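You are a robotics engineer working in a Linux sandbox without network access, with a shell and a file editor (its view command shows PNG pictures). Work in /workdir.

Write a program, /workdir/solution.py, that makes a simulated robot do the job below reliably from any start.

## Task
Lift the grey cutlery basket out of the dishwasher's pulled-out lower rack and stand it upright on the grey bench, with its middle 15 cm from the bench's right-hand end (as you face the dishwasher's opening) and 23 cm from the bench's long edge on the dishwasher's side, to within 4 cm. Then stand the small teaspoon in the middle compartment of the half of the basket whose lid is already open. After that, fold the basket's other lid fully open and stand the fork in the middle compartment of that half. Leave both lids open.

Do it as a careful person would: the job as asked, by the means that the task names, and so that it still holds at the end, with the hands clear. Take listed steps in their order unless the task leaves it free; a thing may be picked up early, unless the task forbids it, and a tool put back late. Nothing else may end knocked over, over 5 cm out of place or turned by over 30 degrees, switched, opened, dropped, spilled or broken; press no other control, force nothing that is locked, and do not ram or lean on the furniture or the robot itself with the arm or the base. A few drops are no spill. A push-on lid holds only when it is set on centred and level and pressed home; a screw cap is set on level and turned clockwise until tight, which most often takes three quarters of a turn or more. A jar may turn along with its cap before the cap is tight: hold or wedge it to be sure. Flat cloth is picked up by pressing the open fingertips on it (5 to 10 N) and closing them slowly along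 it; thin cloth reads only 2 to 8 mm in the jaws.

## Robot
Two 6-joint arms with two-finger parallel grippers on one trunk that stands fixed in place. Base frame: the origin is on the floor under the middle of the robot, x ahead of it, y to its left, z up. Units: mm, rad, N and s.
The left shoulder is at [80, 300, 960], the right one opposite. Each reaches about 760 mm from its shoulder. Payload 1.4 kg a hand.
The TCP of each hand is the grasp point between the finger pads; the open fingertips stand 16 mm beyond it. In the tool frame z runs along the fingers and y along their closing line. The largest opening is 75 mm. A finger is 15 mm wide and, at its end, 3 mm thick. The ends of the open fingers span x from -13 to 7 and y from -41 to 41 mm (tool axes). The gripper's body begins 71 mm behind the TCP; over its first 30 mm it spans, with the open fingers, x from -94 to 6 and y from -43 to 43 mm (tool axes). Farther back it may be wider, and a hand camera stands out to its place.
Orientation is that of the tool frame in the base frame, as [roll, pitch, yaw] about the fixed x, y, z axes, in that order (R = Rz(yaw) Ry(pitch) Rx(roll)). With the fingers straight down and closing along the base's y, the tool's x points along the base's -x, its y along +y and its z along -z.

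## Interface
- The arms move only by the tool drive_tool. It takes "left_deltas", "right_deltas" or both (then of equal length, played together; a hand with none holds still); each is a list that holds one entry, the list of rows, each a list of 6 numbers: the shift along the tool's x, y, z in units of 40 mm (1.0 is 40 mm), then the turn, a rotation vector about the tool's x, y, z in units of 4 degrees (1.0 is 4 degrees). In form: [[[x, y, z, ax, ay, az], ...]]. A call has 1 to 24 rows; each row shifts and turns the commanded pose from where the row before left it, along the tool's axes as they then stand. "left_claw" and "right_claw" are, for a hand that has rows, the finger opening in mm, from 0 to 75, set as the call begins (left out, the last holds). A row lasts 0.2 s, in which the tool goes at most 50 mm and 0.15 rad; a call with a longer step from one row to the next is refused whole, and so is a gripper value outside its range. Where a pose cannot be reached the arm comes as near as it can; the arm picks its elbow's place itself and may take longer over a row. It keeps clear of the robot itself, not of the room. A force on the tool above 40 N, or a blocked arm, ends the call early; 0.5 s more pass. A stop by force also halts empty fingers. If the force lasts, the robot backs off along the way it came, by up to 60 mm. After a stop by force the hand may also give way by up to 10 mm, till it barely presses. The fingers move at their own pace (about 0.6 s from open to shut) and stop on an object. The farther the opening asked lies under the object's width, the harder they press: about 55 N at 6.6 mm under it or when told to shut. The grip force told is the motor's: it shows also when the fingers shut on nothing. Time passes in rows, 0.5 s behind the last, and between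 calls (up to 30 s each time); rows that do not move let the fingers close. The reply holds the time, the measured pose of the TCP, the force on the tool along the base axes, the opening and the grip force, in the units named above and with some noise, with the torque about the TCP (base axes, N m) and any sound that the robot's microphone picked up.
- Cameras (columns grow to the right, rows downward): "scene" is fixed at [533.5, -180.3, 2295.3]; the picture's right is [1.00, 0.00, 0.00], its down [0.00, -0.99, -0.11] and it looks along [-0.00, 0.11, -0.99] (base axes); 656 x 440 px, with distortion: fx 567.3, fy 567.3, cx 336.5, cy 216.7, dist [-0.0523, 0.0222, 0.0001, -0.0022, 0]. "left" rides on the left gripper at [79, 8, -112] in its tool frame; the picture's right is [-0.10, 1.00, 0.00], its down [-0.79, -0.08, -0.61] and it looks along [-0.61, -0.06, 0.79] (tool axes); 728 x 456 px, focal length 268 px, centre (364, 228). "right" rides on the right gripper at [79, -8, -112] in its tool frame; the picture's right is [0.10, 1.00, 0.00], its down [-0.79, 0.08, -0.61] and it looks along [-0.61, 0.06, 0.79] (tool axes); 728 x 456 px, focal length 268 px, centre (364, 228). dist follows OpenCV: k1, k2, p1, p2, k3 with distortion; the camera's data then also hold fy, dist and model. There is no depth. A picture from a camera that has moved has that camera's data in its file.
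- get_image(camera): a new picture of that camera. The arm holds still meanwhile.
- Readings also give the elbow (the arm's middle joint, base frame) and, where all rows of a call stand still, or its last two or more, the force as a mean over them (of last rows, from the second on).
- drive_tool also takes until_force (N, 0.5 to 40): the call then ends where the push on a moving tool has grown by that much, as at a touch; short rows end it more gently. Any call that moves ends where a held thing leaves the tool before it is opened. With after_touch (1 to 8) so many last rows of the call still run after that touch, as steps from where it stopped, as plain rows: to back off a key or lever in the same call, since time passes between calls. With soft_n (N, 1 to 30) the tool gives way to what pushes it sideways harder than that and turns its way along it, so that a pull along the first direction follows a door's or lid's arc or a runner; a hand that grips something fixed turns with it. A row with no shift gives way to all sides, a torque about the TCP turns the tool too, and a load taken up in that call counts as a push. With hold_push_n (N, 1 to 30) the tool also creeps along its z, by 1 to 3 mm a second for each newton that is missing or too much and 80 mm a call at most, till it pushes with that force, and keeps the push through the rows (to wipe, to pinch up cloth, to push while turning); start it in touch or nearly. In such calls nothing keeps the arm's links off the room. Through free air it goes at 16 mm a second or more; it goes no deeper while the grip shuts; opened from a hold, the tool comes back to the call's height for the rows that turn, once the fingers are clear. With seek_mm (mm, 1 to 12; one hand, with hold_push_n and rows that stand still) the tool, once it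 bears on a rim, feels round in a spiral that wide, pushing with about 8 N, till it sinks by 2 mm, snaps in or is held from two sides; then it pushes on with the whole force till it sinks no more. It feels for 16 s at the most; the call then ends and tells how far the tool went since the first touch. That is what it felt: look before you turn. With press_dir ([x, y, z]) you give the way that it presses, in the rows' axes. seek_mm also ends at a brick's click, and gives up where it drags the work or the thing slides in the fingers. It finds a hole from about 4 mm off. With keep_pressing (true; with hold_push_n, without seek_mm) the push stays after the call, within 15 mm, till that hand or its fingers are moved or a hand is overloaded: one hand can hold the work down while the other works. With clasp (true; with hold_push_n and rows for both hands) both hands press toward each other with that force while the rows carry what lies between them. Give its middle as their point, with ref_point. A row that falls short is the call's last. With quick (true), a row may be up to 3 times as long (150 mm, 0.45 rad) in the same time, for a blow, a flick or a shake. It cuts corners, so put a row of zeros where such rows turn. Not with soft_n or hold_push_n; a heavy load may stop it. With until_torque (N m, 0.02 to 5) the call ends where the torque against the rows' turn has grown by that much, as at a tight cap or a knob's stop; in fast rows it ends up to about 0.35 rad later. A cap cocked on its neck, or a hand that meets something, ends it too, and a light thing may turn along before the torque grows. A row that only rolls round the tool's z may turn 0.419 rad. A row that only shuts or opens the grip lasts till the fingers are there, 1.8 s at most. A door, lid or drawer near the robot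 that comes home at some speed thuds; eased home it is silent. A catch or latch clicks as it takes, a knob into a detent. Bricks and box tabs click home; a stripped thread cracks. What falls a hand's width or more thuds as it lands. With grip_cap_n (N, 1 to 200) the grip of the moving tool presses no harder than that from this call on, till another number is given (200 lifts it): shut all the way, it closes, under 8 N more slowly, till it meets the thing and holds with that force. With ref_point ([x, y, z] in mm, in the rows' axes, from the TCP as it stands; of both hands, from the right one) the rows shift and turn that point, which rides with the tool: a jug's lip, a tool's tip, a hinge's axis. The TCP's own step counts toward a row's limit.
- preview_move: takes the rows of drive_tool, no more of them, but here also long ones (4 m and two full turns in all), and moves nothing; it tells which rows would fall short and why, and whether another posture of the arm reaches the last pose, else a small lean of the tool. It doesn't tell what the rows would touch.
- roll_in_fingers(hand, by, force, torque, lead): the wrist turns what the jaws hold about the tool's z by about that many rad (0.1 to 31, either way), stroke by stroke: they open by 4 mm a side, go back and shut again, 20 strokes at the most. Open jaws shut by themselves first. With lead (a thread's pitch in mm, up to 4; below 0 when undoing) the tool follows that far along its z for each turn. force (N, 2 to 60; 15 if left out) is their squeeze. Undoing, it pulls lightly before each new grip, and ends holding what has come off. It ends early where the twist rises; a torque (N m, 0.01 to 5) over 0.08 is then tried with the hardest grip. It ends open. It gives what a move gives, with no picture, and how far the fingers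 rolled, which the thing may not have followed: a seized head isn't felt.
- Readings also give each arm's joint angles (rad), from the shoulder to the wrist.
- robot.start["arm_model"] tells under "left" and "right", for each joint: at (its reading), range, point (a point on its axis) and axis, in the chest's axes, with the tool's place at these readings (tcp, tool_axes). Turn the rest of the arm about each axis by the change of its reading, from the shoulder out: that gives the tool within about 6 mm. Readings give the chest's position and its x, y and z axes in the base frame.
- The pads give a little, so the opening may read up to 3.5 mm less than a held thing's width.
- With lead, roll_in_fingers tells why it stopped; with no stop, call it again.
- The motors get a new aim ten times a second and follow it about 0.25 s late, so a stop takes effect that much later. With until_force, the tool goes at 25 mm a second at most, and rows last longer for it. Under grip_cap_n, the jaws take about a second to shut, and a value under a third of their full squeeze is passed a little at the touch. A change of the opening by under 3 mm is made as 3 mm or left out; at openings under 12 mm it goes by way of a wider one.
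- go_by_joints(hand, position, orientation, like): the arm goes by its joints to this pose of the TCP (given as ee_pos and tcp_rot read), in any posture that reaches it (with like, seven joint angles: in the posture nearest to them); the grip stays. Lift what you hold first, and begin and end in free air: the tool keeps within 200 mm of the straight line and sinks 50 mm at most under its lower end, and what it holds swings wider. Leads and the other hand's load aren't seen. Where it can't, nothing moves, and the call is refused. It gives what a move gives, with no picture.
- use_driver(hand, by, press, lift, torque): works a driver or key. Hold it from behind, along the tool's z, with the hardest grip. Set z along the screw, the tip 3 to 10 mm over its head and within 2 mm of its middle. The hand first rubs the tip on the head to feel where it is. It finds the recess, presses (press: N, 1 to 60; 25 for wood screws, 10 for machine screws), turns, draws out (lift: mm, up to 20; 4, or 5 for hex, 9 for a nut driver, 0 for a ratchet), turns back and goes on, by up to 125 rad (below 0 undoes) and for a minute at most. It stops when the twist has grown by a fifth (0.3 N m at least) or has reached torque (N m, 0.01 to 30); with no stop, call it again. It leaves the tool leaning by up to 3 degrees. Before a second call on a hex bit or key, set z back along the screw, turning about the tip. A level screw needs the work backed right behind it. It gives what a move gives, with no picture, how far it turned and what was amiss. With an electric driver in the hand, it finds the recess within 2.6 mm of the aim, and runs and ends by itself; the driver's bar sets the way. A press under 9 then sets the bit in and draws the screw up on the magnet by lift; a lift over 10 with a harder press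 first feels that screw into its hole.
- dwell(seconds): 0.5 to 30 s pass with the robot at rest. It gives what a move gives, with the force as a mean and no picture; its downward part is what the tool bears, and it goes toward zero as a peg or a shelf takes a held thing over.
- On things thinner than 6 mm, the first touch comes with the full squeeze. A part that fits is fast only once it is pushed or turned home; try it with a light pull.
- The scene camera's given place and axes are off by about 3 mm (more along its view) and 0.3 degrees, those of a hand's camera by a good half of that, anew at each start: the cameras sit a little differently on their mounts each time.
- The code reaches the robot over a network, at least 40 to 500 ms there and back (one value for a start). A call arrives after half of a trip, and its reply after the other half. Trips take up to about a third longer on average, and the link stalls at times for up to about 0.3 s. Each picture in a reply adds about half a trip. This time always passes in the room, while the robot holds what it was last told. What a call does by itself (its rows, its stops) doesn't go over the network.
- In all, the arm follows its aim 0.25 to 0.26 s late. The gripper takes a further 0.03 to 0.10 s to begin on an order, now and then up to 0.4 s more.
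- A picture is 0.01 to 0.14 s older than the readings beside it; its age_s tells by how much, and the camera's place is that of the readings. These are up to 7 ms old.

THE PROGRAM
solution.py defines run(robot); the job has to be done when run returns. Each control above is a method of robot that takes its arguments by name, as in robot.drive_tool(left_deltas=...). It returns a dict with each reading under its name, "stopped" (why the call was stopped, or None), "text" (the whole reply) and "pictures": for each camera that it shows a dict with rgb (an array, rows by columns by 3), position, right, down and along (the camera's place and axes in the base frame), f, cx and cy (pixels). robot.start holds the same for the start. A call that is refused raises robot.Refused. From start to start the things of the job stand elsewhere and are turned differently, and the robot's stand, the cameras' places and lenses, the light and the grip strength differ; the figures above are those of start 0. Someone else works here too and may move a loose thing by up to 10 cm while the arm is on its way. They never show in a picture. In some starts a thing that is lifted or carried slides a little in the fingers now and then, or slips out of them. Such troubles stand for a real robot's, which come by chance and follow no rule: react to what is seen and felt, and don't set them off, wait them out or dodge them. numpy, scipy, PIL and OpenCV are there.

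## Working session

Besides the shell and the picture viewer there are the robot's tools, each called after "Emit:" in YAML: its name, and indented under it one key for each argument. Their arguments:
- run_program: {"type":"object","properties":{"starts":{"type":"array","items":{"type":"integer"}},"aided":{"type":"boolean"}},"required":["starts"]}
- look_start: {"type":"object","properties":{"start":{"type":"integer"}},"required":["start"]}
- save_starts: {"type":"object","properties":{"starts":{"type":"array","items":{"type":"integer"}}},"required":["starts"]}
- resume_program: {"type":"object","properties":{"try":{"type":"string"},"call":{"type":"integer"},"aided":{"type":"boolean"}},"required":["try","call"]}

Start 0 reads:
t: 0.0
left_ee_pos: [397.6, 300.2, 885.2]
left_tcp_rot: [3.141, 0.002, 3.138]
left_force: [0.3, 0.2, 0.0]
left_wrist_torque: [0.01, -0.01, 0.03]
left_opening: 74.9
left_gripper_force: 0.0
left_joint angles: [0.0, 0.466, 0.0, 1.627, 1.047, 1.571, -0.005]
left_elbow: [199.2, 300.0, 1196.0]
right_ee_pos: [306.2, -300.1, 884.4]
right_tcp_rot: [-3.136, 0.005, -3.129]
right_force: [-0.9, 0.3, -0.5]
right_wrist_torque: [0.0, -0.03, 0.02]
right_opening: 74.9
right_gripper_force: 0.2
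right_joint angles: [0.005, 0.138, 0.0, 2.066, 0.934, 1.576, -0.009]
right_elbow: [115.9, -300.1, 1221.0]
chest position: [-0.2, -0.1, 960.0]
chest axes: [[1.0, 0.0, 0.0], [0.0, 1.0, 0.0], [0.0, 0.0, 1.0]]
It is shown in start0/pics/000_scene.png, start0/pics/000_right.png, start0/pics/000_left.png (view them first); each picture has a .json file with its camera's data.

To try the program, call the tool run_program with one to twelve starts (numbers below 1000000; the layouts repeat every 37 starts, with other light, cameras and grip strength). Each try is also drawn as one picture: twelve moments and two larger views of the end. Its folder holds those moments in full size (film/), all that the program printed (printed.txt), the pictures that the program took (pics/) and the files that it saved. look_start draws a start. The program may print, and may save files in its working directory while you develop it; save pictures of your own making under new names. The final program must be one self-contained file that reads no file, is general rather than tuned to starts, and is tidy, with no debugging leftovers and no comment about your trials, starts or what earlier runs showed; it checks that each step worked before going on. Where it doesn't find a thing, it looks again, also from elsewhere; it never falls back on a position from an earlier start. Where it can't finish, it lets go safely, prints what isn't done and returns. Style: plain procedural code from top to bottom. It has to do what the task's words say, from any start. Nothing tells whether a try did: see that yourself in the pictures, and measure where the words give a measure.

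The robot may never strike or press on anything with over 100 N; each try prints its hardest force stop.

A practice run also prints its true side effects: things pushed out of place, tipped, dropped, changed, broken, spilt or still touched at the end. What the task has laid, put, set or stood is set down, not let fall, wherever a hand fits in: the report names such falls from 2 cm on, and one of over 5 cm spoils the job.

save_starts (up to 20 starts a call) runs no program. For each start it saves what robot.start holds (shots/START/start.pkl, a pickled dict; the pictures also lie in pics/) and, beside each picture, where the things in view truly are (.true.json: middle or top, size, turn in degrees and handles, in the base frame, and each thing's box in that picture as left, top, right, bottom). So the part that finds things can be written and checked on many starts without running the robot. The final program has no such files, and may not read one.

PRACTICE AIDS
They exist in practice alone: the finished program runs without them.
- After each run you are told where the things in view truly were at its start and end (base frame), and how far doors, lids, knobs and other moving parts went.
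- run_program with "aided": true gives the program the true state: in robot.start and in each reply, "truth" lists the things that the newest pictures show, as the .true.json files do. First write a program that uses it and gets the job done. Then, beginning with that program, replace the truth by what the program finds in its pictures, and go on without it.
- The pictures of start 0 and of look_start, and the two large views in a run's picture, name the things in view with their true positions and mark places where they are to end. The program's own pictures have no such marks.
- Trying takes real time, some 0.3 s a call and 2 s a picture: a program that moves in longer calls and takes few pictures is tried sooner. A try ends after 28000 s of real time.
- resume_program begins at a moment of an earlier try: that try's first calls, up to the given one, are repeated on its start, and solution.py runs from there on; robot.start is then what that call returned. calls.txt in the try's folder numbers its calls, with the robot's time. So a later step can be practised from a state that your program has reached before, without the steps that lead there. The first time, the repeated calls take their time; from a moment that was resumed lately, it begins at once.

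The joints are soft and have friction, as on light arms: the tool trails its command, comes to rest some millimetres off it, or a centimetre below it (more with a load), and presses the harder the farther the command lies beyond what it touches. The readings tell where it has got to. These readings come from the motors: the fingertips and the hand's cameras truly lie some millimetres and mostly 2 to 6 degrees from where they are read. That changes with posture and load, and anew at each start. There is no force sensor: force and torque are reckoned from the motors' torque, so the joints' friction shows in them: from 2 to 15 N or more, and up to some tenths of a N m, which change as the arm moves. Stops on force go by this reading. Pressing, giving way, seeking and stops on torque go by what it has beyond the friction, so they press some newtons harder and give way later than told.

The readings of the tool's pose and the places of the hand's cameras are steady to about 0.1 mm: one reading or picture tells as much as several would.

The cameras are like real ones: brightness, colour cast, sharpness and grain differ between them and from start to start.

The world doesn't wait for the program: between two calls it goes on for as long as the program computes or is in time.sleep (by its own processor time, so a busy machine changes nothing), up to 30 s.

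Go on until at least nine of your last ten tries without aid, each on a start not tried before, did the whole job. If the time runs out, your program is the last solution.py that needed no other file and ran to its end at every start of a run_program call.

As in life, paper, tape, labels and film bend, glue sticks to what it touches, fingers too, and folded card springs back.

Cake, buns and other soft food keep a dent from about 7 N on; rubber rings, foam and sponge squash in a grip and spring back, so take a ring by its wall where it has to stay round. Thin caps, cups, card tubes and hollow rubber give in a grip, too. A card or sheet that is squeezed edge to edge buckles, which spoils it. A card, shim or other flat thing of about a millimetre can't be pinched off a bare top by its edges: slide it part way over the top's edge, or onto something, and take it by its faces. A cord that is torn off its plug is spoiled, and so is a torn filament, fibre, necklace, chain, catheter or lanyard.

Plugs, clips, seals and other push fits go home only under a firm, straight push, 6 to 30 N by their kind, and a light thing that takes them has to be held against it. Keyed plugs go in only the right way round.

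```bash
cd /workdir; ls -laR . | head -50; cat start0/pics/*.json; nproc; free -g; python3 -V; pip list 2>/dev/null
```

```text
.:
total 16
drwxr-xr-x  4 agent agent 4096 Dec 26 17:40 .
drwxr-xr-x 22 root  root  4096 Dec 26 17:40 ..
drwxr-xr-x  2 agent agent 4096 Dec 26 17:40 pics
drwxr-xr-x  3 agent agent 4096 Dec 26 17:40 start0

./pics:
total 8
drwxr-xr-x 2 agent agent 4096 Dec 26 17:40 .
drwxr-xr-x 4 agent agent 4096 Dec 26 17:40 ..

./start0:
total 12
drwxr-xr-x 3 agent agent 4096 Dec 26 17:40 .
drwxr-xr-x 4 agent agent 4096 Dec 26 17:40 ..
drwxr-xr-x 2 agent agent 4096 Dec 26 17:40 pics

./start0/pics:
total 1304
drwxr-xr-x 2 agent agent   4096 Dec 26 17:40 .
drwxr-xr-x 3 agent agent   4096 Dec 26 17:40 ..
-rw-r--r-- 1 agent agent    195 Jan  1  1970 000_left.json
-rw-r--r-- 1 agent agent 390288 Jan  1  1970 000_left.png
-rw-r--r-- 1 agent agent    194 Jan  1  1970 000_right.json
-rw-r--r-- 1 agent agent 546852 Jan  1  1970 000_right.png
-rw-r--r-- 1 agent agent    272 Jan  1  1970 000_scene.json
-rw-r--r-- 1 agent agent 372635 Jan  1  1970 000_scene.png
{"position": [317.8, 308.8, 996.2], "right": [0.1018, 0.9948, 0.0023], "down": [0.7851, -0.0817, 0.614], "along": [0.6109, -0.0607, -0.7893], "f": 268.4, "cx": 364.0, "cy": 228.0, "age_s": 0.083}{"position": [227.6, -308.2, 996.6], "right": [-0.11, 0.9939, -0.0035], "down": [0.7829, 0.0888, 0.6158], "along": [0.6124, 0.065, -0.7879], "f": 268.4, "cx": 364.0, "cy": 228.0, "age_s": 0.085}{"position": [533.5, -180.3, 2295.3], "right": [1.0, 0.0009, 0.0], "down": [0.0009, -0.9943, -0.1067], "along": [-0.0001, 0.1067, -0.9943], "f": 567.3, "cx": 336.5, "cy": 216.7, "fy": 567.3, "dist": [-0.0523, 0.0222, 0.0001, -0.0022, 0], "model": "radial", "age_s": 0.081}2
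               total        used        free      shared  buff/cache   available
Mem:               3           0           3           0           0           3
Swap:              0           0           0
Python 3.13.15
```

View /workdir/start0/pics/000_scene.png

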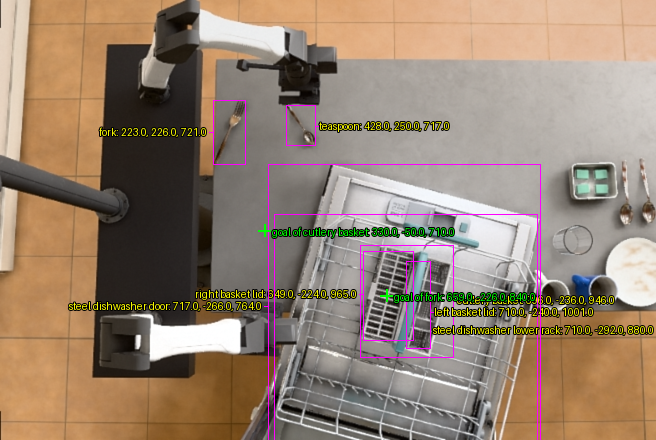

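View /workdir/start0/pics/000_right.png

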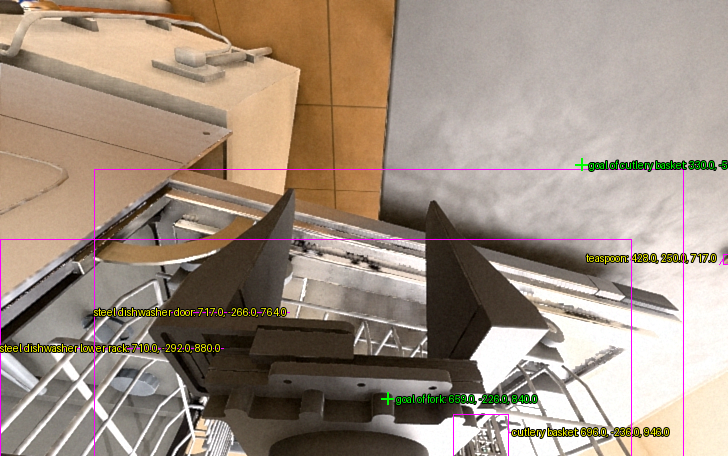

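View /workdir/start0/pics/000_left.png

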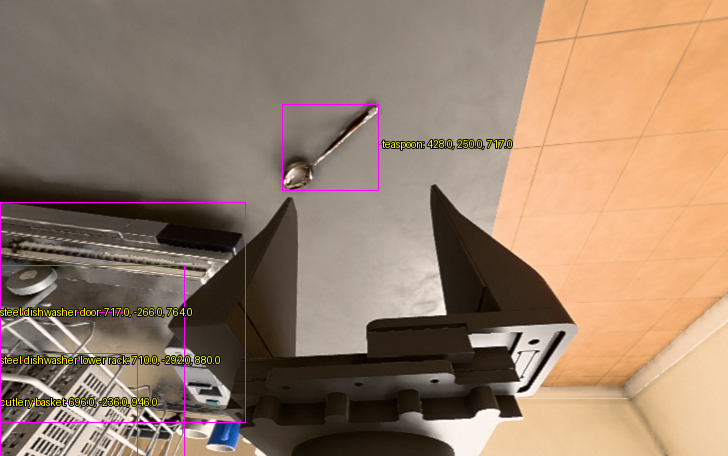

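Emit:
save_starts:
  starts: [0,1,2,3,4,5,6,7,8,9,10,11,12,13,14,15,16,17,18,19]

```text
shots/0: start.pkl, pics/000_scene.true.json, pics/000_right.true.json, pics/000_left.true.json
shots/1: start.pkl, pics/000_scene.true.json, pics/000_right.true.json, pics/000_left.true.json
shots/2: start.pkl, pics/000_scene.true.json, pics/000_right.true.json, pics/000_left.true.json
shots/3: start.pkl, pics/000_scene.true.json, pics/000_right.true.json, pics/000_left.true.json
shots/4: start.pkl, pics/000_scene.true.json, pics/000_right.true.json, pics/000_left.true.json
shots/5: start.pkl, pics/000_scene.true.json, pics/000_right.true.json, pics/000_left.true.json
shots/6: start.pkl, pics/000_scene.true.json, pics/000_right.true.json, pics/000_left.true.json
shots/7: start.pkl, pics/000_scene.true.json, pics/000_right.true.json, pics/000_left.true.json
shots/8: start.pkl, pics/000_scene.true.json, pics/000_right.true.json, pics/000_left.true.json
shots/9: start.pkl, pics/000_scene.true.json, pics/000_right.true.json, pics/000_left.true.json
shots/10: start.pkl, pics/000_scene.true.json, pics/000_right.true.json, pics/000_left.true.json
shots/11: start.pkl, pics/000_scene.true.json, pics/000_right.true.json, pics/000_left.true.json
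shots/12: start.pkl, pics/000_scene.true.json, pics/000_right.true.json, pics/000_left.true.json
shots/13: start.pkl, pics/000_scene.true.json, pics/000_right.true.json, pics/000_left.true.json
shots/14: start.pkl, pics/000_scene.true.json, pics/000_right.true.json, pics/000_left.true.json
shots/15: start.pkl, pics/000_scene.true.json, pics/000_right.true.json, pics/000_left.true.json
shots/16: start.pkl, pics/000_scene.true.json, pics/000_right.true.json, pics/000_left.true.json
shots/17: start.pkl, pics/000_scene.true.json, pics/000_right.true.json, pics/000_left.true.json
shots/18: start.pkl, pics/000_scene.true.json, pics/000_right.true.json, pics/000_left.true.json
shots/19: start.pkl, pics/000_scene.true.json, pics/000_right.true.json, pics/000_left.true.json
```

```bash
cd /workdir; python3 -c "
import numpy, scipy, cv2, PIL; print(numpy.__version__, scipy.__version__, cv2.__version__, PIL.__version__)
import importlib
for m in ['matplotlib','sklearn','skimage','torch','numba','mujoco']:
    try: importlib.import_module(m); print(m,'ok')
    except Exception as e: print(m,'no')
"; which gcc g++ cc; ls -R shots | head -30
```

```text
2.3.5 1.16.1 4.12.0 12.3.0
matplotlib no
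sklearn no
skimage no
torch no
numba no
mujoco ok
shots:
0
1
10
11
12
13
14
15
16
17
18
19
2
3
4
5
6
7
8
9

shots/0:
pics
start.pkl

shots/0/pics:
000_left.json
000_left.png
000_left.true.jsonwhich: no gcc in (/usr/local/sbin:/usr/local/bin:/usr/sbin:/usr/bin:/sbin:/bin)
which: no g++ in (/usr/local/sbin:/usr/local/bin:/usr/sbin:/usr/bin:/sbin:/bin)
which: no cc in (/usr/local/sbin:/usr/local/bin:/usr/sbin:/usr/bin:/sbin:/bin)
```

```bash
cd /workdir; cat shots/0/pics/000_scene.true.json; echo; cat shots/0/pics/000_left.true.json; echo; python3 -c "
import pickle
s=pickle.load(open('shots/0/start.pkl','rb'))
for k,v in s.items():
    if k=='pictures':
        for c,p in v.items(): print(c,{a:(b if a!='rgb' else b.shape) for a,b in p.items()})
    else: print(k,':',v)
"
```

```text
{"time_s": 0.0, "things": [{"name": "cutlery basket", "centre": [696.0, -236.0, 946.0], "size": [164.0, 227.0, 219.0], "yaw": 165.0, "tilt": 0, "foot_top_z": [837.0, 1056.0], "handles": [[696.0, -236.0, 1049.0]], "box": [360, 245, 453, 357]}, {"name": "loading bench", "top": [1000.0, 85.0, 710.0], "size": [1620.0, 710.0], "yaw": -180.0}, {"name": "teaspoon", "centre": [428.0, 250.0, 717.0], "size": [140.0, 29.0, 14.0], "yaw": -57.0, "tilt": 0, "foot_top_z": [710.0, 724.0], "handles": [[417.0, 266.0, 717.0]], "box": [286, 105, 315, 145]}, {"name": "right basket lid", "centre": [649.0, -224.0, 965.0], "handles": [[612.0, -214.0, 965.0]], "moves": "turns", "axis": [0.26, 0.97, 0.0], "pivot": [685.0, -233.0, 965.0], "now": -0.0, "shut_open": [0.0, 86.0], "box": [363, 251, 413, 340]}, {"name": "fork", "centre": [223.0, 226.0, 721.0], "size": [195.0, 25.0, 22.0], "yaw": 66.0, "tilt": 0, "foot_top_z": [710.0, 732.0], "handles": [[212.0, 201.0, 717.0]], "box": [213, 100, 245, 164]}, {"name": "basket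 middle right well", "top": [659.0, -226.0, 840.0], "size": [72.0, 56.0], "yaw": 165.0}, {"name": "steel dishwasher lower rack", "centre": [710.0, -292.0, 880.0], "handles": [[766.0, -88.0, 1020.0]], "moves": "slides", "axis": [0.26, 0.97, 0.0], "now": 525.0, "shut_open": [0.0, 525.0], "box": [274, 214, 537, 446]}, {"name": "left basket lid", "centre": [710.0, -240.0, 1001.0], "handles": [[713.0, -240.0, 1040.0]], "moves": "turns", "axis": [-0.26, -0.97, 0.0], "pivot": [708.0, -239.0, 965.0], "now": 86.0, "shut_open": [0.0, 86.0], "box": [406, 261, 430, 348]}, {"name": "steel dishwasher door", "centre": [717.0, -266.0, 764.0], "handles": [[776.0, -44.0, 742.0], [801.0, 47.0, 766.0]], "moves": "turns", "axis": [-0.97, 0.26, 0.0], "pivot": [640.0, -557.0, 785.0], "now": 90.0, "shut_open": [0.0, 90.0], "box": [268, 164, 540, 446]}]}
{"time_s": 0.0, "things": [{"name": "cutlery basket", "centre": [696.0, -236.0, 946.0], "size": [164.0, 227.0, 219.0], "yaw": 165.0, "tilt": 0, "foot_top_z": [837.0, 1056.0], "handles": [[696.0, -236.0, 1049.0]], "box": [0, 353, 137, 456]}, {"name": "loading bench", "top": [1000.0, 85.0, 710.0], "size": [1620.0, 710.0], "yaw": -180.0}, {"name": "teaspoon", "centre": [428.0, 250.0, 717.0], "size": [140.0, 29.0, 14.0], "yaw": -57.0, "tilt": 0, "foot_top_z": [710.0, 724.0], "handles": [[417.0, 266.0, 717.0]], "box": [282, 104, 378, 190]}, {"name": "right basket lid", "centre": [649.0, -224.0, 965.0], "handles": [[612.0, -214.0, 965.0]], "moves": "turns", "axis": [0.26, 0.97, 0.0], "pivot": [685.0, -233.0, 965.0], "now": -0.0, "shut_open": [0.0, 86.0]}, {"name": "fork", "centre": [223.0, 226.0, 721.0], "size": [195.0, 25.0, 22.0], "yaw": 66.0, "tilt": 0, "foot_top_z": [710.0, 732.0], "handles": [[212.0, 201.0, 717.0]]}, {"name": "basket middle right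 well", "top": [659.0, -226.0, 840.0], "size": [72.0, 56.0], "yaw": 165.0}, {"name": "steel dishwasher lower rack", "centre": [710.0, -292.0, 880.0], "handles": [[766.0, -88.0, 1020.0]], "moves": "slides", "axis": [0.26, 0.97, 0.0], "now": 525.0, "shut_open": [0.0, 525.0], "box": [0, 265, 184, 456]}, {"name": "left basket lid", "centre": [710.0, -240.0, 1001.0], "handles": [[713.0, -240.0, 1040.0]], "moves": "turns", "axis": [-0.26, -0.97, 0.0], "pivot": [708.0, -239.0, 965.0], "now": 86.0, "shut_open": [0.0, 86.0]}, {"name": "steel dishwasher door", "centre": [717.0, -266.0, 764.0], "handles": [[776.0, -44.0, 742.0], [801.0, 47.0, 766.0]], "moves": "turns", "axis": [-0.97, 0.26, 0.0], "pivot": [640.0, -557.0, 785.0], "now": 90.0, "shut_open": [0.0, 90.0], "box": [0, 202, 245, 422]}]}
stopped : None
text : t: 0.0
left_ee_pos: [397.6, 300.2, 885.2]
left_tcp_rot: [3.141, 0.002, 3.138]
left_force: [0.3, 0.2, 0.0]
left_wrist_torque: [0.01, -0.01, 0.03]
left_opening: 74.9
left_gripper_force: 0.0
left_joint angles: [0.0, 0.466, 0.0, 1.627, 1.047, 1.571, -0.005]
left_elbow: [199.2, 300.0, 1196.0]
right_ee_pos: [306.2, -300.1, 884.4]
right_tcp_rot: [-3.136, 0.005, -3.129]
right_force: [-0.9, 0.3, -0.5]
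right_wrist_torque: [0.0, -0.03, 0.02]
right_opening: 74.9
right_gripper_force: 0.2
right_joint angles: [0.005, 0.138, 0.0, 2.066, 0.934, 1.576, -0.009]
right_elbow: [115.9, -300.1, 1221.0]
chest position: [-0.2, -0.1, 960.0]
chest axes: [[1.0, 0.0, 0.0], [0.0, 1.0, 0.0], [0.0, 0.0, 1.0]]
t : 0.0
left_ee_pos : [397.6, 300.2, 885.2]
left_tcp_rot : [3.141, 0.002, 3.138]
left_force : [0.3, 0.2, 0.0]
left_wrist_torque : [0.01, -0.01, 0.03]
left_opening : 74.9
left_gripper_force : 0.0
left_joint angles : [0.0, 0.466, 0.0, 1.627, 1.047, 1.571, -0.005]
left_elbow : [199.2, 300.0, 1196.0]
right_ee_pos : [306.2, -300.1, 884.4]
right_tcp_rot : [-3.136, 0.005, -3.129]
right_force : [-0.9, 0.3, -0.5]
right_wrist_torque : [0.0, -0.03, 0.02]
right_opening : 74.9
right_gripper_force : 0.2
right_joint angles : [0.005, 0.138, 0.0, 2.066, 0.934, 1.576, -0.009]
right_elbow : [115.9, -300.1, 1221.0]
chest position : [-0.2, -0.1, 960.0]
chest axes : [[1.0, 0.0, 0.0], [0.0, 1.0, 0.0], [0.0, 0.0, 1.0]]
scene {'position': array([ 533.5, -180.3, 2295.3]), 'right': array([1.e+00, 9.e-04, 0.e+00]), 'down': array([ 9.000e-04, -9.943e-01, -1.067e-01]), 'along': array([-1.000e-04,  1.067e-01, -9.943e-01]), 'f': 567.3, 'cx': 336.5, 'cy': 216.7, 'fy': 567.3, 'dist': array([-0.0523,  0.0222,  0.0001, -0.0022,  0.    ]), 'model': 'radial', 'age_s': 0.081, 'rgb': (440, 656, 3)}
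right {'position': array([ 227.6, -308.2,  996.6]), 'right': array([-0.11  ,  0.9939, -0.0035]), 'down': array([0.7829, 0.0888, 0.6158]), 'along': array([ 0.6124,  0.065 , -0.7879]), 'f': 268.4, 'cx': 364.0, 'cy': 228.0, 'age_s': 0.085, 'rgb': (456, 728, 3)}
left {'position': array([317.8, 308.8, 996.2]), 'right': array([0.1018, 0.9948, 0.0023]), 'down': array([ 0.7851, -0.0817,  0.614 ]), 'along': array([ 0.6109, -0.0607, -0.7893]), 'f': 268.4, 'cx': 364.0, 'cy': 228.0, 'age_s': 0.083, 'rgb': (456, 728, 3)}
arm_model : {'left': {'at': [-0.00035, 0.4667, 0.0, 1.62647, 1.04667, 1.57062, -0.00454], 'range': [[-2.58309, 3.01942], [-1.53589, 2.05949], [0.0, 0.0], [0.03491, 3.05433], [-1.53589, 1.53589], [0.03491, 3.10669], [-2.05949, 2.05949]], 'point': [[60.0, 300.0, -40.9], [80.0, 300.0, 0.0], [80.0, 300.0, 0.0], [198.8, 300.0, 235.8], [441.0, 300.1, 165.5], [480.7, 300.1, 91.6], [441.2, 300.1, 56.2]], 'axis': [[0.0, 0.0, -1.0], [-0.0003, 1.0, 0.0], [0.0, 0.0, 0.0], [-0.0003, 1.0, 0.0], [-0.0003, 1.0, 0.0], [1.0, 0.0003, 0.0018], [-0.0018, 0.0002, 1.0]], 'slides': [False, False, False, False, False, False, False], 'tcp': [397.5, 300.3, -74.8], 'tool_axes': [[-1.0, 0.0042, -0.0018], [0.0042, 1.0, -0.0002], [0.0018, -0.0002, -1.0]]}, 'right': {'at': [0.00471, 0.13788, 0.0, 2.06595, 0.93323, 1.57586, -0.00803], 'range': [[-2.58309, 3.01942], [-1.53589, 2.05949], [0.0, 0.0], [0.03491, 3.05433], [-1.53589, 1.53589], [0.03491, 3.10669], [-2.05949, 2.05949]], 'point': [[60.0, -300.0, -40.9], [80.0, -299.9, 0.0], [80.0, -299.9, 0.0], [116.3, -299.7, 261.5], [349.3, -298.6, 165.0], [389.2, -298.4, 91.1], [349.8, -298.8, 55.7]], 'axis': [[0.0, 0.0, 1.0], [-0.0047, 1.0, 0.0], [0.0, 0.0, 0.0], [-0.0047, 1.0, 0.0], [-0.0047, 1.0, 0.0], [-1.0, -0.0047, -0.0047], [0.0047, -0.0051, -1.0]],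 'slides': [False, False, False, False, False, False, False], 'tcp': [306.4, -300.0, -75.5], 'tool_axes': [[-0.9999, -0.0127, -0.0046], [-0.0127, 0.9999, -0.0051], [0.0047, -0.0051, -1.0]]}}
```

Emit:
save_starts:
  starts: [20,21,22,23,24,25,26,27,28,29,30,31,32,33,34,35,36]

```text
shots/20: start.pkl, pics/000_scene.true.json, pics/000_right.true.json, pics/000_left.true.json
shots/21: start.pkl, pics/000_scene.true.json, pics/000_right.true.json, pics/000_left.true.json
shots/22: start.pkl, pics/000_scene.true.json, pics/000_right.true.json, pics/000_left.true.json
shots/23: start.pkl, pics/000_scene.true.json, pics/000_right.true.json, pics/000_left.true.json
shots/24: start.pkl, pics/000_scene.true.json, pics/000_right.true.json, pics/000_left.true.json
shots/25: start.pkl, pics/000_scene.true.json, pics/000_right.true.json, pics/000_left.true.json
shots/26: start.pkl, pics/000_scene.true.json, pics/000_right.true.json, pics/000_left.true.json
shots/27: start.pkl, pics/000_scene.true.json, pics/000_right.true.json, pics/000_left.true.json
shots/28: start.pkl, pics/000_scene.true.json, pics/000_right.true.json, pics/000_left.true.json
shots/29: start.pkl, pics/000_scene.true.json, pics/000_right.true.json, pics/000_left.true.json
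shots/30: start.pkl, pics/000_scene.true.json, pics/000_right.true.json, pics/000_left.true.json
shots/31: start.pkl, pics/000_scene.true.json, pics/000_right.true.json, pics/000_left.true.json
shots/32: start.pkl, pics/000_scene.true.json, pics/000_right.true.json, pics/000_left.true.json
shots/33: start.pkl, pics/000_scene.true.json, pics/000_right.true.json, pics/000_left.true.json
shots/34: start.pkl, pics/000_scene.true.json, pics/000_right.true.json, pics/000_left.true.json
shots/35: start.pkl, pics/000_scene.true.json, pics/000_right.true.json, pics/000_left.true.json
shots/36: start.pkl, pics/000_scene.true.json, pics/000_right.true.json, pics/000_left.true.json
```

```bash
cd /workdir; mkdir -p dev view; cat > dev/tab.py <<'E'
import json,pickle,numpy as np,cv2
for s in range(37):
    t={x['name']:x for x in json.load(open(f'shots/{s}/pics/000_scene.true.json'))['things']}
    st=pickle.load(open(f'shots/{s}/start.pkl','rb'))
    b=t['cutlery basket'];be=t['loading bench']
    g=lambda n:(t[n]['centre'],t[n]['yaw'],t[n]['size']) if n in t else None
    print(s,'bask',b['centre'],b['yaw'],b['size'],'bench',be['top'],be['size'],be['yaw'],'\n     spoon',g('teaspoon'),'fork',g('fork'),'lids R',t['right basket lid']['now'],'L',t['left basket lid']['now'],'\n    cam',st['scene']['position'],round(st['scene']['f']),st['left_ee_pos'],st['right_ee_pos'],st['chest position'],[k for k in t if k not in('cutlery basket','loading bench','teaspoon','fork','right basket lid','left basket lid','steel dishwasher lower rack','steel dishwasher door')])
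ims=[pickle.load(open(f'shots/{s}/start.pkl','rb'))['scene']['rgb'][:,:,::-1] for s in range(37)]
print({i.shape for i in ims})
for k in range(0,36,6):
    cv2.imwrite(f'view/sheet{k}.png',np.vstack([np.hstack(ims[k+3*r:k+3*r+3]) for r in range(2)]))
E
python3 dev/tab.py
```

```text
Traceback (most recent call last):
  File "/workdir/dev/tab.py", line 7, in <module>
    print(s,'bask',b['centre'],b['yaw'],b['size'],'bench',be['top'],be['size'],be['yaw'],'\n     spoon',g('teaspoon'),'fork',g('fork'),'lids R',t['right basket lid']['now'],'L',t['left basket lid']['now'],'\n    cam',st['scene']['position'],round(st['scene']['f']),st['left_ee_pos'],st['right_ee_pos'],st['chest position'],[k for k in t if k not in('cutlery basket','loading bench','teaspoon','fork','right basket lid','left basket lid','steel dishwasher lower rack','steel dishwasher door')])
                                                                                                                                                                                                                         ~~^^^^^^^^^
KeyError: 'scene'
```

```bash
cd /workdir; python3 -c "
import pickle
s=pickle.load(open('shots/0/start.pkl','rb'))
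print(s.keys())"; sed -i "s/st\['scene'\]/st['pictures']['scene']/g; s/'rb'))\['scene'\]/'rb'))['pictures']['scene']/" dev/tab.py; python3 dev/tab.py
```

```text
dict_keys(['stopped', 'text', 't', 'left_ee_pos', 'left_tcp_rot', 'left_force', 'left_wrist_torque', 'left_opening', 'left_gripper_force', 'left_joint angles', 'left_elbow', 'right_ee_pos', 'right_tcp_rot', 'right_force', 'right_wrist_torque', 'right_opening', 'right_gripper_force', 'right_joint angles', 'right_elbow', 'chest position', 'chest axes', 'pictures', 'arm_model'])
0 bask [696.0, -236.0, 946.0] 165.0 [164.0, 227.0, 219.0] bench [1000.0, 85.0, 710.0] [1620.0, 710.0] -180.0 
     spoon ([428.0, 250.0, 717.0], -57.0, [140.0, 29.0, 14.0]) fork ([223.0, 226.0, 721.0], 66.0, [195.0, 25.0, 22.0]) lids R -0.0 L 86.0 
    cam [ 533.5 -180.3 2295.3] 567 [397.6, 300.2, 885.2] [306.2, -300.1, 884.4] [-0.2, -0.1, 960.0] ['basket middle right well']
1 bask [696.0, -236.0, 946.0] 165.0 [164.0, 227.0, 219.0] bench [1000.0, 85.0, 710.0] [1620.0, 710.0] -180.0 
     spoon ([551.0, 193.0, 717.0], -163.0, [140.0, 29.0, 14.0]) fork ([263.0, 297.0, 721.0], -30.0, [195.0, 25.0, 22.0]) lids R -0.0 L 86.0 
    cam [ 174.4  -54.9 1935.3] 495 [397.8, 300.1, 884.9] [305.5, -301.6, 884.3] [0.0, -0.2, 960.0] ['basket middle right well']
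2 bask [696.0, -236.0, 946.0] 165.0 [164.0, 227.0, 219.0] bench [1000.0, 85.0, 710.0] [1620.0, 710.0] -180.0 
     spoon ([483.0, 158.0, 717.0], 2.0, [140.0, 29.0, 14.0]) fork ([302.0, 244.0, 721.0], 28.0, [195.0, 25.0, 22.0]) lids R -0.0 L 86.0 
    cam [ 382.   158.2 1934.3] 426 [398.0, 300.7, 885.3] [303.2, -299.9, 884.7] [-0.2, -0.0, 960.1] []
3 bask [696.0, -236.0, 946.0] 165.0 [164.0, 227.0, 219.0] bench [1000.0, 85.0, 710.0] [1620.0, 710.0] -180.0 
     spoon ([379.0, 312.0, 717.0], -120.0, [140.0, 29.0, 14.0]) fork ([251.0, 341.0, 721.0], -117.0, [195.0, 25.0, 22.0]) lids R -0.0 L 86.0 
    cam [ 261.4  -40.5 1937.5] 566 [395.7, 302.9, 887.6] [308.7, -300.2, 885.0] [-0.0, 0.1, 960.1] []
4 bask [696.0, -236.0, 946.0] 165.0 [164.0, 227.0, 219.0] bench [1000.0, 85.0, 710.0] [1620.0, 710.0] -180.0 
     spoon ([581.0, 223.0, 717.0], -78.0, [140.0, 29.0, 14.0]) fork ([258.0, 313.0, 721.0], 10.0, [195.0, 25.0, 22.0]) lids R -0.0 L 86.0 
    cam [  75.7  -67.5 2289.2] 567 [398.2, 297.3, 885.8] [306.1, -298.3, 884.6] [-0.1, 0.1, 960.0] ['basket middle left well']
5 bask [696.0, -286.0, 946.0] 165.0 [164.0, 227.0, 219.0] bench [1000.0, 35.0, 710.0] [1620.0, 710.0] -180.0 
     spoon ([509.0, 199.0, 717.0], 136.0, [140.0, 29.0, 14.0]) fork ([321.0, 310.0, 721.0], -20.0, [195.0, 25.0, 22.0]) lids R -0.0 L 86.0 
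    cam [ 186.5 -249.3 1919. ] 567 [397.8, 302.1, 885.1] [306.3, -300.6, 884.3] [0.0, -0.0, 959.9] []
6 bask [696.0, -286.0, 946.0] 165.0 [164.0, 227.0, 219.0] bench [1000.0, 35.0, 710.0] [1620.0, 710.0] -180.0 
     spoon ([407.0, 204.0, 717.0], 101.0, [140.0, 29.0, 14.0]) fork ([243.0, 157.0, 721.0], 91.0, [195.0, 25.0, 22.0]) lids R -0.0 L 86.0 
    cam [ 202.3 -103.1 1882.6] 555 [397.5, 298.8, 885.0] [302.5, -302.5, 884.5] [0.0, -0.1, 959.9] ['basket middle left well']
7 bask [696.0, -236.0, 946.0] 165.0 [164.0, 227.0, 219.0] bench [1000.0, 85.0, 710.0] [1620.0, 710.0] -180.0 
     spoon ([405.0, 310.0, 717.0], -151.0, [140.0, 29.0, 14.0]) fork ([251.0, 178.0, 721.0], -131.0, [195.0, 25.0, 22.0]) lids R -0.0 L 86.0 
    cam [ 149.5   14.4 2242.4] 567 [397.6, 299.2, 885.7] [306.0, -299.9, 884.5] [0.0, -0.1, 960.3] ['basket middle right well']
8 bask [696.0, -236.0, 946.0] 165.0 [164.0, 227.0, 219.0] bench [1000.0, 85.0, 710.0] [1620.0, 710.0] -180.0 
     spoon ([559.0, 200.0, 717.0], 11.0, [140.0, 29.0, 14.0]) fork ([334.0, 124.0, 721.0], 3.0, [195.0, 25.0, 22.0]) lids R -0.0 L 86.0 
    cam [ 117.7 -104.8 2172.7] 567 [393.9, 301.4, 888.6] [306.9, -302.2, 884.4] [-0.1, -0.1, 960.2] ['basket middle left well', 'basket middle right well']
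9 bask [696.0, -236.0, 946.0] 165.0 [164.0, 227.0, 219.0] bench [1000.0, 85.0, 710.0] [1620.0, 710.0] -180.0 
     spoon ([460.0, 351.0, 717.0], 83.0, [140.0, 29.0, 14.0]) fork ([241.0, 358.0, 721.0], -93.0, [195.0, 25.0, 22.0]) lids R -0.0 L 86.0 
    cam [ 495.9 -317.3 2304.1] 567 [397.8, 301.0, 885.2] [307.7, -301.8, 884.9] [0.2, -0.1, 959.9] ['basket middle right well']
10 bask [696.0, -236.0, 946.0] 165.0 [164.0, 227.0, 219.0] bench [1000.0, 85.0, 710.0] [1620.0, 710.0] -180.0 
     spoon ([532.0, 216.0, 717.0], -155.0, [140.0, 29.0, 14.0]) fork ([263.0, 296.0, 721.0], -104.0, [195.0, 25.0, 22.0]) lids R -0.0 L 86.0 
    cam [ 280.1 -201.2 1911.2] 567 [399.2, 299.8, 885.8] [306.7, -300.1, 884.6] [0.0, 0.1, 960.1] []
11 bask [696.0, -286.0, 946.0] 165.0 [164.0, 227.0, 219.0] bench [1000.0, 35.0, 710.0] [1620.0, 710.0] -180.0 
     spoon ([474.0, 171.0, 717.0], 64.0, [140.0, 29.0, 14.0]) fork ([317.0, 237.0, 721.0], 13.0, [195.0, 25.0, 22.0]) lids R -0.0 L 86.0 
    cam [ 506.4 -364.7 2285.6] 567 [397.7, 300.2, 885.3] [305.8, -302.1, 884.6] [-0.0, 0.1, 960.0] ['basket middle right well']
12 bask [746.0, -286.0, 946.0] 165.0 [164.0, 227.0, 219.0] bench [1050.0, 35.0, 710.0] [1620.0, 710.0] -180.0 
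     spoon ([393.0, 112.0, 717.0], 73.0, [140.0, 29.0, 14.0]) fork ([332.0, 281.0, 721.0], -153.0, [195.0, 25.0, 22.0]) lids R -0.0 L 86.0 
    cam [ 606.7 -323.9 1930.7] 469 [399.5, 303.1, 886.3] [397.6, -301.4, 885.6] [0.1, 0.0, 960.0] ['basket middle right well']
13 bask [696.0, -286.0, 946.0] 165.0 [164.0, 227.0, 219.0] bench [1000.0, 35.0, 710.0] [1620.0, 710.0] -180.0 
     spoon ([599.0, 150.0, 717.0], 82.0, [140.0, 29.0, 14.0]) fork ([289.0, 130.0, 721.0], -168.0, [195.0, 25.0, 22.0]) lids R -0.0 L 86.0 
    cam [ 154.   214.5 2196.9] 518 [398.3, 297.5, 885.5] [306.3, -299.8, 884.2] [-0.1, 0.1, 959.8] ['basket middle right well']
14 bask [696.0, -236.0, 946.0] 165.0 [164.0, 227.0, 219.0] bench [1000.0, 85.0, 710.0] [1620.0, 710.0] -180.0 
     spoon ([522.0, 174.0, 717.0], -40.0, [140.0, 29.0, 14.0]) fork ([261.0, 250.0, 721.0], 146.0, [195.0, 25.0, 22.0]) lids R -0.0 L 86.0 
    cam [ 316.3  -43.9 1957.4] 478 [397.3, 299.6, 884.7] [306.6, -300.0, 884.2] [-0.3, 0.1, 960.2] ['basket middle right well']
15 bask [696.0, -286.0, 946.0] 165.0 [164.0, 227.0, 219.0] bench [1000.0, 35.0, 710.0] [1620.0, 710.0] -180.0 
     spoon ([540.0, 179.0, 717.0], 167.0, [140.0, 29.0, 14.0]) fork ([286.0, 297.0, 721.0], -140.0, [195.0, 25.0, 22.0]) lids R -0.0 L 86.0 
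    cam [ 109.9 -243.9 2267.6] 567 [397.8, 300.7, 885.5] [308.8, -302.6, 884.8] [0.2, 0.0, 959.9] ['basket middle right well']
16 bask [746.0, -286.0, 946.0] 165.0 [164.0, 227.0, 219.0] bench [1050.0, 35.0, 710.0] [1620.0, 710.0] -180.0 
     spoon ([463.0, 281.0, 717.0], 61.0, [140.0, 29.0, 14.0]) fork ([405.0, 75.0, 721.0], -169.0, [195.0, 25.0, 22.0]) lids R -0.0 L 86.0 
    cam [ 285.8 -268.4 1883.5] 514 [398.9, 301.8, 886.6] [396.8, -301.6, 885.4] [0.0, -0.0, 960.0] ['basket middle left well']
17 bask [696.0, -236.0, 946.0] 165.0 [164.0, 227.0, 219.0] bench [1000.0, 85.0, 710.0] [1620.0, 710.0] -180.0 
     spoon ([413.0, 182.0, 717.0], -103.0, [140.0, 29.0, 14.0]) fork ([229.0, 208.0, 721.0], -56.0, [195.0, 25.0, 22.0]) lids R -0.0 L 86.0 
    cam [  54.     2.4 2236.9] 567 [394.1, 300.3, 889.3] [308.6, -298.8, 884.6] [0.0, 0.0, 960.1] ['basket middle right well']
18 bask [696.0, -286.0, 946.0] 165.0 [164.0, 227.0, 219.0] bench [1000.0, 35.0, 710.0] [1620.0, 710.0] -180.0 
     spoon ([531.0, 215.0, 717.0], -27.0, [140.0, 29.0, 14.0]) fork ([332.0, 277.0, 721.0], -175.0, [195.0, 25.0, 22.0]) lids R -0.0 L 86.0 
    cam [ 283.9 -184.5 1954.6] 567 [398.2, 300.4, 885.3] [306.5, -300.2, 884.1] [0.0, 0.0, 960.0] []
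19 bask [696.0, -236.0, 946.0] 165.0 [164.0, 227.0, 219.0] bench [1000.0, 85.0, 710.0] [1620.0, 710.0] -180.0 
     spoon ([319.0, 130.0, 717.0], -177.0, [140.0, 29.0, 14.0]) fork ([360.0, 285.0, 721.0], 112.0, [195.0, 25.0, 22.0]) lids R -0.0 L 86.0 
    cam [ 345.4   -8.8 1910.5] 340 [397.4, 299.8, 885.2] [305.6, -300.0, 884.6] [0.0, -0.0, 960.0] ['basket middle right well']
20 bask [696.0, -236.0, 946.0] 165.0 [164.0, 227.0, 219.0] bench [1000.0, 85.0, 710.0] [1620.0, 710.0] -180.0 
     spoon ([566.0, 270.0, 717.0], 33.0, [140.0, 29.0, 14.0]) fork ([263.0, 344.0, 721.0], -84.0, [195.0, 25.0, 22.0]) lids R -0.0 L 86.0 
    cam [ 493.7 -348.7 2283.3] 567 [396.8, 302.5, 885.5] [306.4, -300.2, 884.5] [0.0, 0.1, 960.3] ['basket middle right well']
21 bask [696.0, -236.0, 946.0] 165.0 [164.0, 227.0, 219.0] bench [1000.0, 85.0, 710.0] [1620.0, 710.0] -180.0 
     spoon ([476.0, 231.0, 717.0], -117.0, [140.0, 29.0, 14.0]) fork ([309.0, 191.0, 721.0], 81.0, [195.0, 25.0, 22.0]) lids R -0.0 L 86.0 
    cam [ 595.5 -130.4 1900.2] 440 [397.6, 299.5, 893.7] [308.7, -300.0, 885.3] [-0.1, 0.1, 959.9] ['basket middle right well']
22 bask [361.0, -695.0, 946.0] 120.0 [164.0, 227.0, 219.0] bench [803.0, -682.0, 710.0] [1620.0, 710.0] 135.0 
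     spoon ([562.0, -62.0, 717.0], 178.0, [140.0, 29.0, 14.0]) fork ([373.0, -83.0, 721.0], 131.0, [195.0, 25.0, 22.0]) lids R -0.0 L 86.0 
    cam [ 187.6 -290.8 2029. ] 489 [398.2, 298.7, 885.0] [158.9, -539.3, 983.8] [0.0, 0.0, 960.0] ['steel dishwasher tablet cover']
23 bask [361.0, -695.0, 946.0] 120.0 [164.0, 227.0, 219.0] bench [803.0, -682.0, 710.0] [1620.0, 710.0] 135.0 
     spoon ([547.0, -156.0, 717.0], -123.0, [140.0, 29.0, 14.0]) fork ([419.0, 12.0, 721.0], 76.0, [195.0, 25.0, 22.0]) lids R -0.0 L 86.0 
    cam [ 104.3 -182.2 2006.6] 500 [396.5, 299.0, 885.3] [159.3, -542.0, 988.6] [0.0, -0.0, 960.0] ['steel dishwasher tablet cover']
24 bask [696.0, -236.0, 946.0] 165.0 [164.0, 227.0, 219.0] bench [1000.0, 85.0, 710.0] [1620.0, 710.0] -180.0 
     spoon ([278.0, 169.0, 717.0], -91.0, [140.0, 29.0, 14.0]) fork ([333.0, 355.0, 721.0], -134.0, [195.0, 25.0, 22.0]) lids R -0.0 L 86.0 
    cam [ 226.7  -39.6 1913.1] 390 [397.2, 297.6, 886.2] [308.3, -302.7, 884.9] [-0.0, 0.0, 960.0] ['basket middle right well']
25 bask [696.0, -236.0, 946.0] 165.0 [164.0, 227.0, 219.0] bench [1000.0, 85.0, 710.0] [1620.0, 710.0] -180.0 
     spoon ([520.0, 236.0, 717.0], 125.0, [140.0, 29.0, 14.0]) fork ([272.0, 141.0, 721.0], 10.0, [195.0, 25.0, 22.0]) lids R -0.0 L 86.0 
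    cam [  50.1 -182.4 2183. ] 567 [397.7, 297.7, 885.2] [303.8, -299.2, 884.3] [0.0, 0.1, 959.9] ['basket middle right well']
26 bask [696.0, -236.0, 946.0] 165.0 [164.0, 227.0, 219.0] bench [1000.0, 85.0, 710.0] [1620.0, 710.0] -180.0 
     spoon ([429.0, 256.0, 717.0], -68.0, [140.0, 29.0, 14.0]) fork ([284.0, 285.0, 721.0], 126.0, [195.0, 25.0, 22.0]) lids R -0.0 L 86.0 
    cam [ 522.3 -301.4 2271. ] 567 [398.6, 300.3, 885.2] [305.4, -302.0, 884.3] [-0.0, -0.0, 960.0] ['basket middle left well']Traceback (most recent call last):
  File "/workdir/dev/tab.py", line 7, in <module>
    print(s,'bask',b['centre'],b['yaw'],b['size'],'bench',be['top'],be['size'],be['yaw'],'\n     spoon',g('teaspoon'),'fork',g('fork'),'lids R',t['right basket lid']['now'],'L',t['left basket lid']['now'],'\n    cam',st['pictures']['scene']['position'],round(st['pictures']['scene']['f']),st['left_ee_pos'],st['right_ee_pos'],st['chest position'],[k for k in t if k not in('cutlery basket','loading bench','teaspoon','fork','right basket lid','left basket lid','steel dishwasher lower rack','steel dishwasher door')])
                                                                                                                                                                                 ~^^^^^^^^^^^^^^^^^^^
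KeyError: 'left basket lid'
```

```bash
cd /workdir; cat > dev/tab.py <<'E'
import json,pickle,numpy as np,cv2
for s in range(27,37):
    t={}
    for c in ('left','right','scene'):
        t.update({x['name']:x for x in json.load(open(f'shots/{s}/pics/000_{c}.true.json'))['things']})
    st=pickle.load(open(f'shots/{s}/start.pkl','rb'))
    b=t['cutlery basket'];be=t['loading bench']
    g=lambda n:(t[n]['centre'],t[n]['yaw']) if n in t else None
    print(s,'bask',b['centre'],b['yaw'],'bench',be['top'],be['yaw'],'spoon',g('teaspoon'),'fork',g('fork'),'lids',[t.get(k,{}).get('now') for k in ('right basket lid','left basket lid')],'cam',st['pictures']['scene']['position'],round(st['pictures']['scene']['f']),st['left_ee_pos'],st['right_ee_pos'])
ims=[pickle.load(open(f'shots/{s}/start.pkl','rb'))['pictures']['scene']['rgb'][:,:,::-1].copy() for s in range(37)]
print({i.shape for i in ims})
for s,i in enumerate(ims): cv2.putText(i,str(s),(5,25),0,0.9,(0,0,255),2)
for k in range(0,36,6):
    cv2.imwrite(f'view/sheet{k}.png',np.vstack([np.hstack(ims[k+3*r:k+3*r+3]) for r in range(2)]))
E
python3 dev/tab.py
```

```text
27 bask [746.0, -236.0, 946.0] 165.0 bench [1050.0, 85.0, 710.0] -180.0 spoon ([587.0, 198.0, 717.0], -49.0) fork ([366.0, 210.0, 721.0], 9.0) lids [-0.0, None] cam [ 381.3  -60.1 1920.5] 502 [397.2, 300.2, 885.0] [307.4, -301.6, 884.3]
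28 bask [696.0, -286.0, 946.0] 165.0 bench [1000.0, 35.0, 710.0] -180.0 spoon ([430.0, 254.0, 717.0], 95.0) fork ([281.0, 247.0, 721.0], 43.0) lids [-0.0, 86.0] cam [ 167.  -213.2 1902.4] 540 [397.7, 302.9, 884.9] [304.3, -298.2, 884.3]
29 bask [696.0, -236.0, 946.0] 165.0 bench [1000.0, 85.0, 710.0] -180.0 spoon ([296.0, 141.0, 717.0], 147.0) fork ([354.0, 324.0, 721.0], -179.0) lids [-0.0, 86.0] cam [ 176.6  -57.6 2260.9] 555 [393.7, 300.9, 890.1] [306.9, -300.2, 884.5]
30 bask [696.0, -236.0, 946.0] 165.0 bench [1000.0, 85.0, 710.0] -180.0 spoon ([515.0, 154.0, 717.0], 17.0) fork ([371.0, 304.0, 721.0], -16.0) lids [-0.0, 86.0] cam [ 321.4  -93.5 1937.7] 567 [399.8, 299.0, 885.7] [306.0, -298.4, 884.3]
31 bask [696.0, -236.0, 946.0] 165.0 bench [1000.0, 85.0, 710.0] -180.0 spoon ([529.0, 275.0, 717.0], -152.0) fork ([263.0, 296.0, 721.0], 17.0) lids [-0.0, 86.0] cam [ 600.1  -52.2 1983.5] 565 [396.6, 300.5, 888.9] [305.8, -299.8, 884.6]
32 bask [696.0, -286.0, 946.0] 165.0 bench [1000.0, 35.0, 710.0] -180.0 spoon ([470.0, 103.0, 717.0], -15.0) fork ([436.0, 266.0, 721.0], -42.0) lids [-0.0, 86.0] cam [ 538.7 -252.4 2255.9] 567 [396.7, 299.3, 884.9] [303.1, -299.8, 884.2]
33 bask [696.0, -236.0, 946.0] 165.0 bench [1000.0, 85.0, 710.0] -180.0 spoon ([379.0, 327.0, 717.0], -96.0) fork ([250.0, 313.0, 721.0], 90.0) lids [-0.0, 86.0] cam [ 125.1 -201.9 2253.3] 567 [397.7, 302.7, 884.8] [308.3, -301.2, 884.5]
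34 bask [696.0, -236.0, 946.0] 165.0 bench [1000.0, 85.0, 710.0] -180.0 spoon ([333.0, 172.0, 717.0], 9.0) fork ([348.0, 281.0, 721.0], 150.0) lids [-0.0, 86.0] cam [ 172.3 -175.2 2229.9] 567 [399.3, 300.6, 885.7] [308.3, -300.0, 885.1]
35 bask [696.0, -236.0, 946.0] 165.0 bench [1000.0, 85.0, 710.0] -180.0 spoon ([483.0, 217.0, 717.0], 71.0) fork ([242.0, 243.0, 721.0], 87.0) lids [-0.0, 86.0] cam [ 303.1  -83.9 1937.4] 567 [397.7, 297.3, 884.6] [306.2, -300.1, 884.5]
36 bask [696.0, -236.0, 946.0] 165.0 bench [1000.0, 85.0, 710.0] -180.0 spoon ([441.0, 156.0, 717.0], -153.0) fork ([265.0, 232.0, 721.0], 148.0) lids [-0.0, 86.0] cam [ 580.7  -22.5 2311.5] 567 [398.0, 300.5, 884.5] [304.3, -300.1, 884.5]
{(440, 656, 3)}
```

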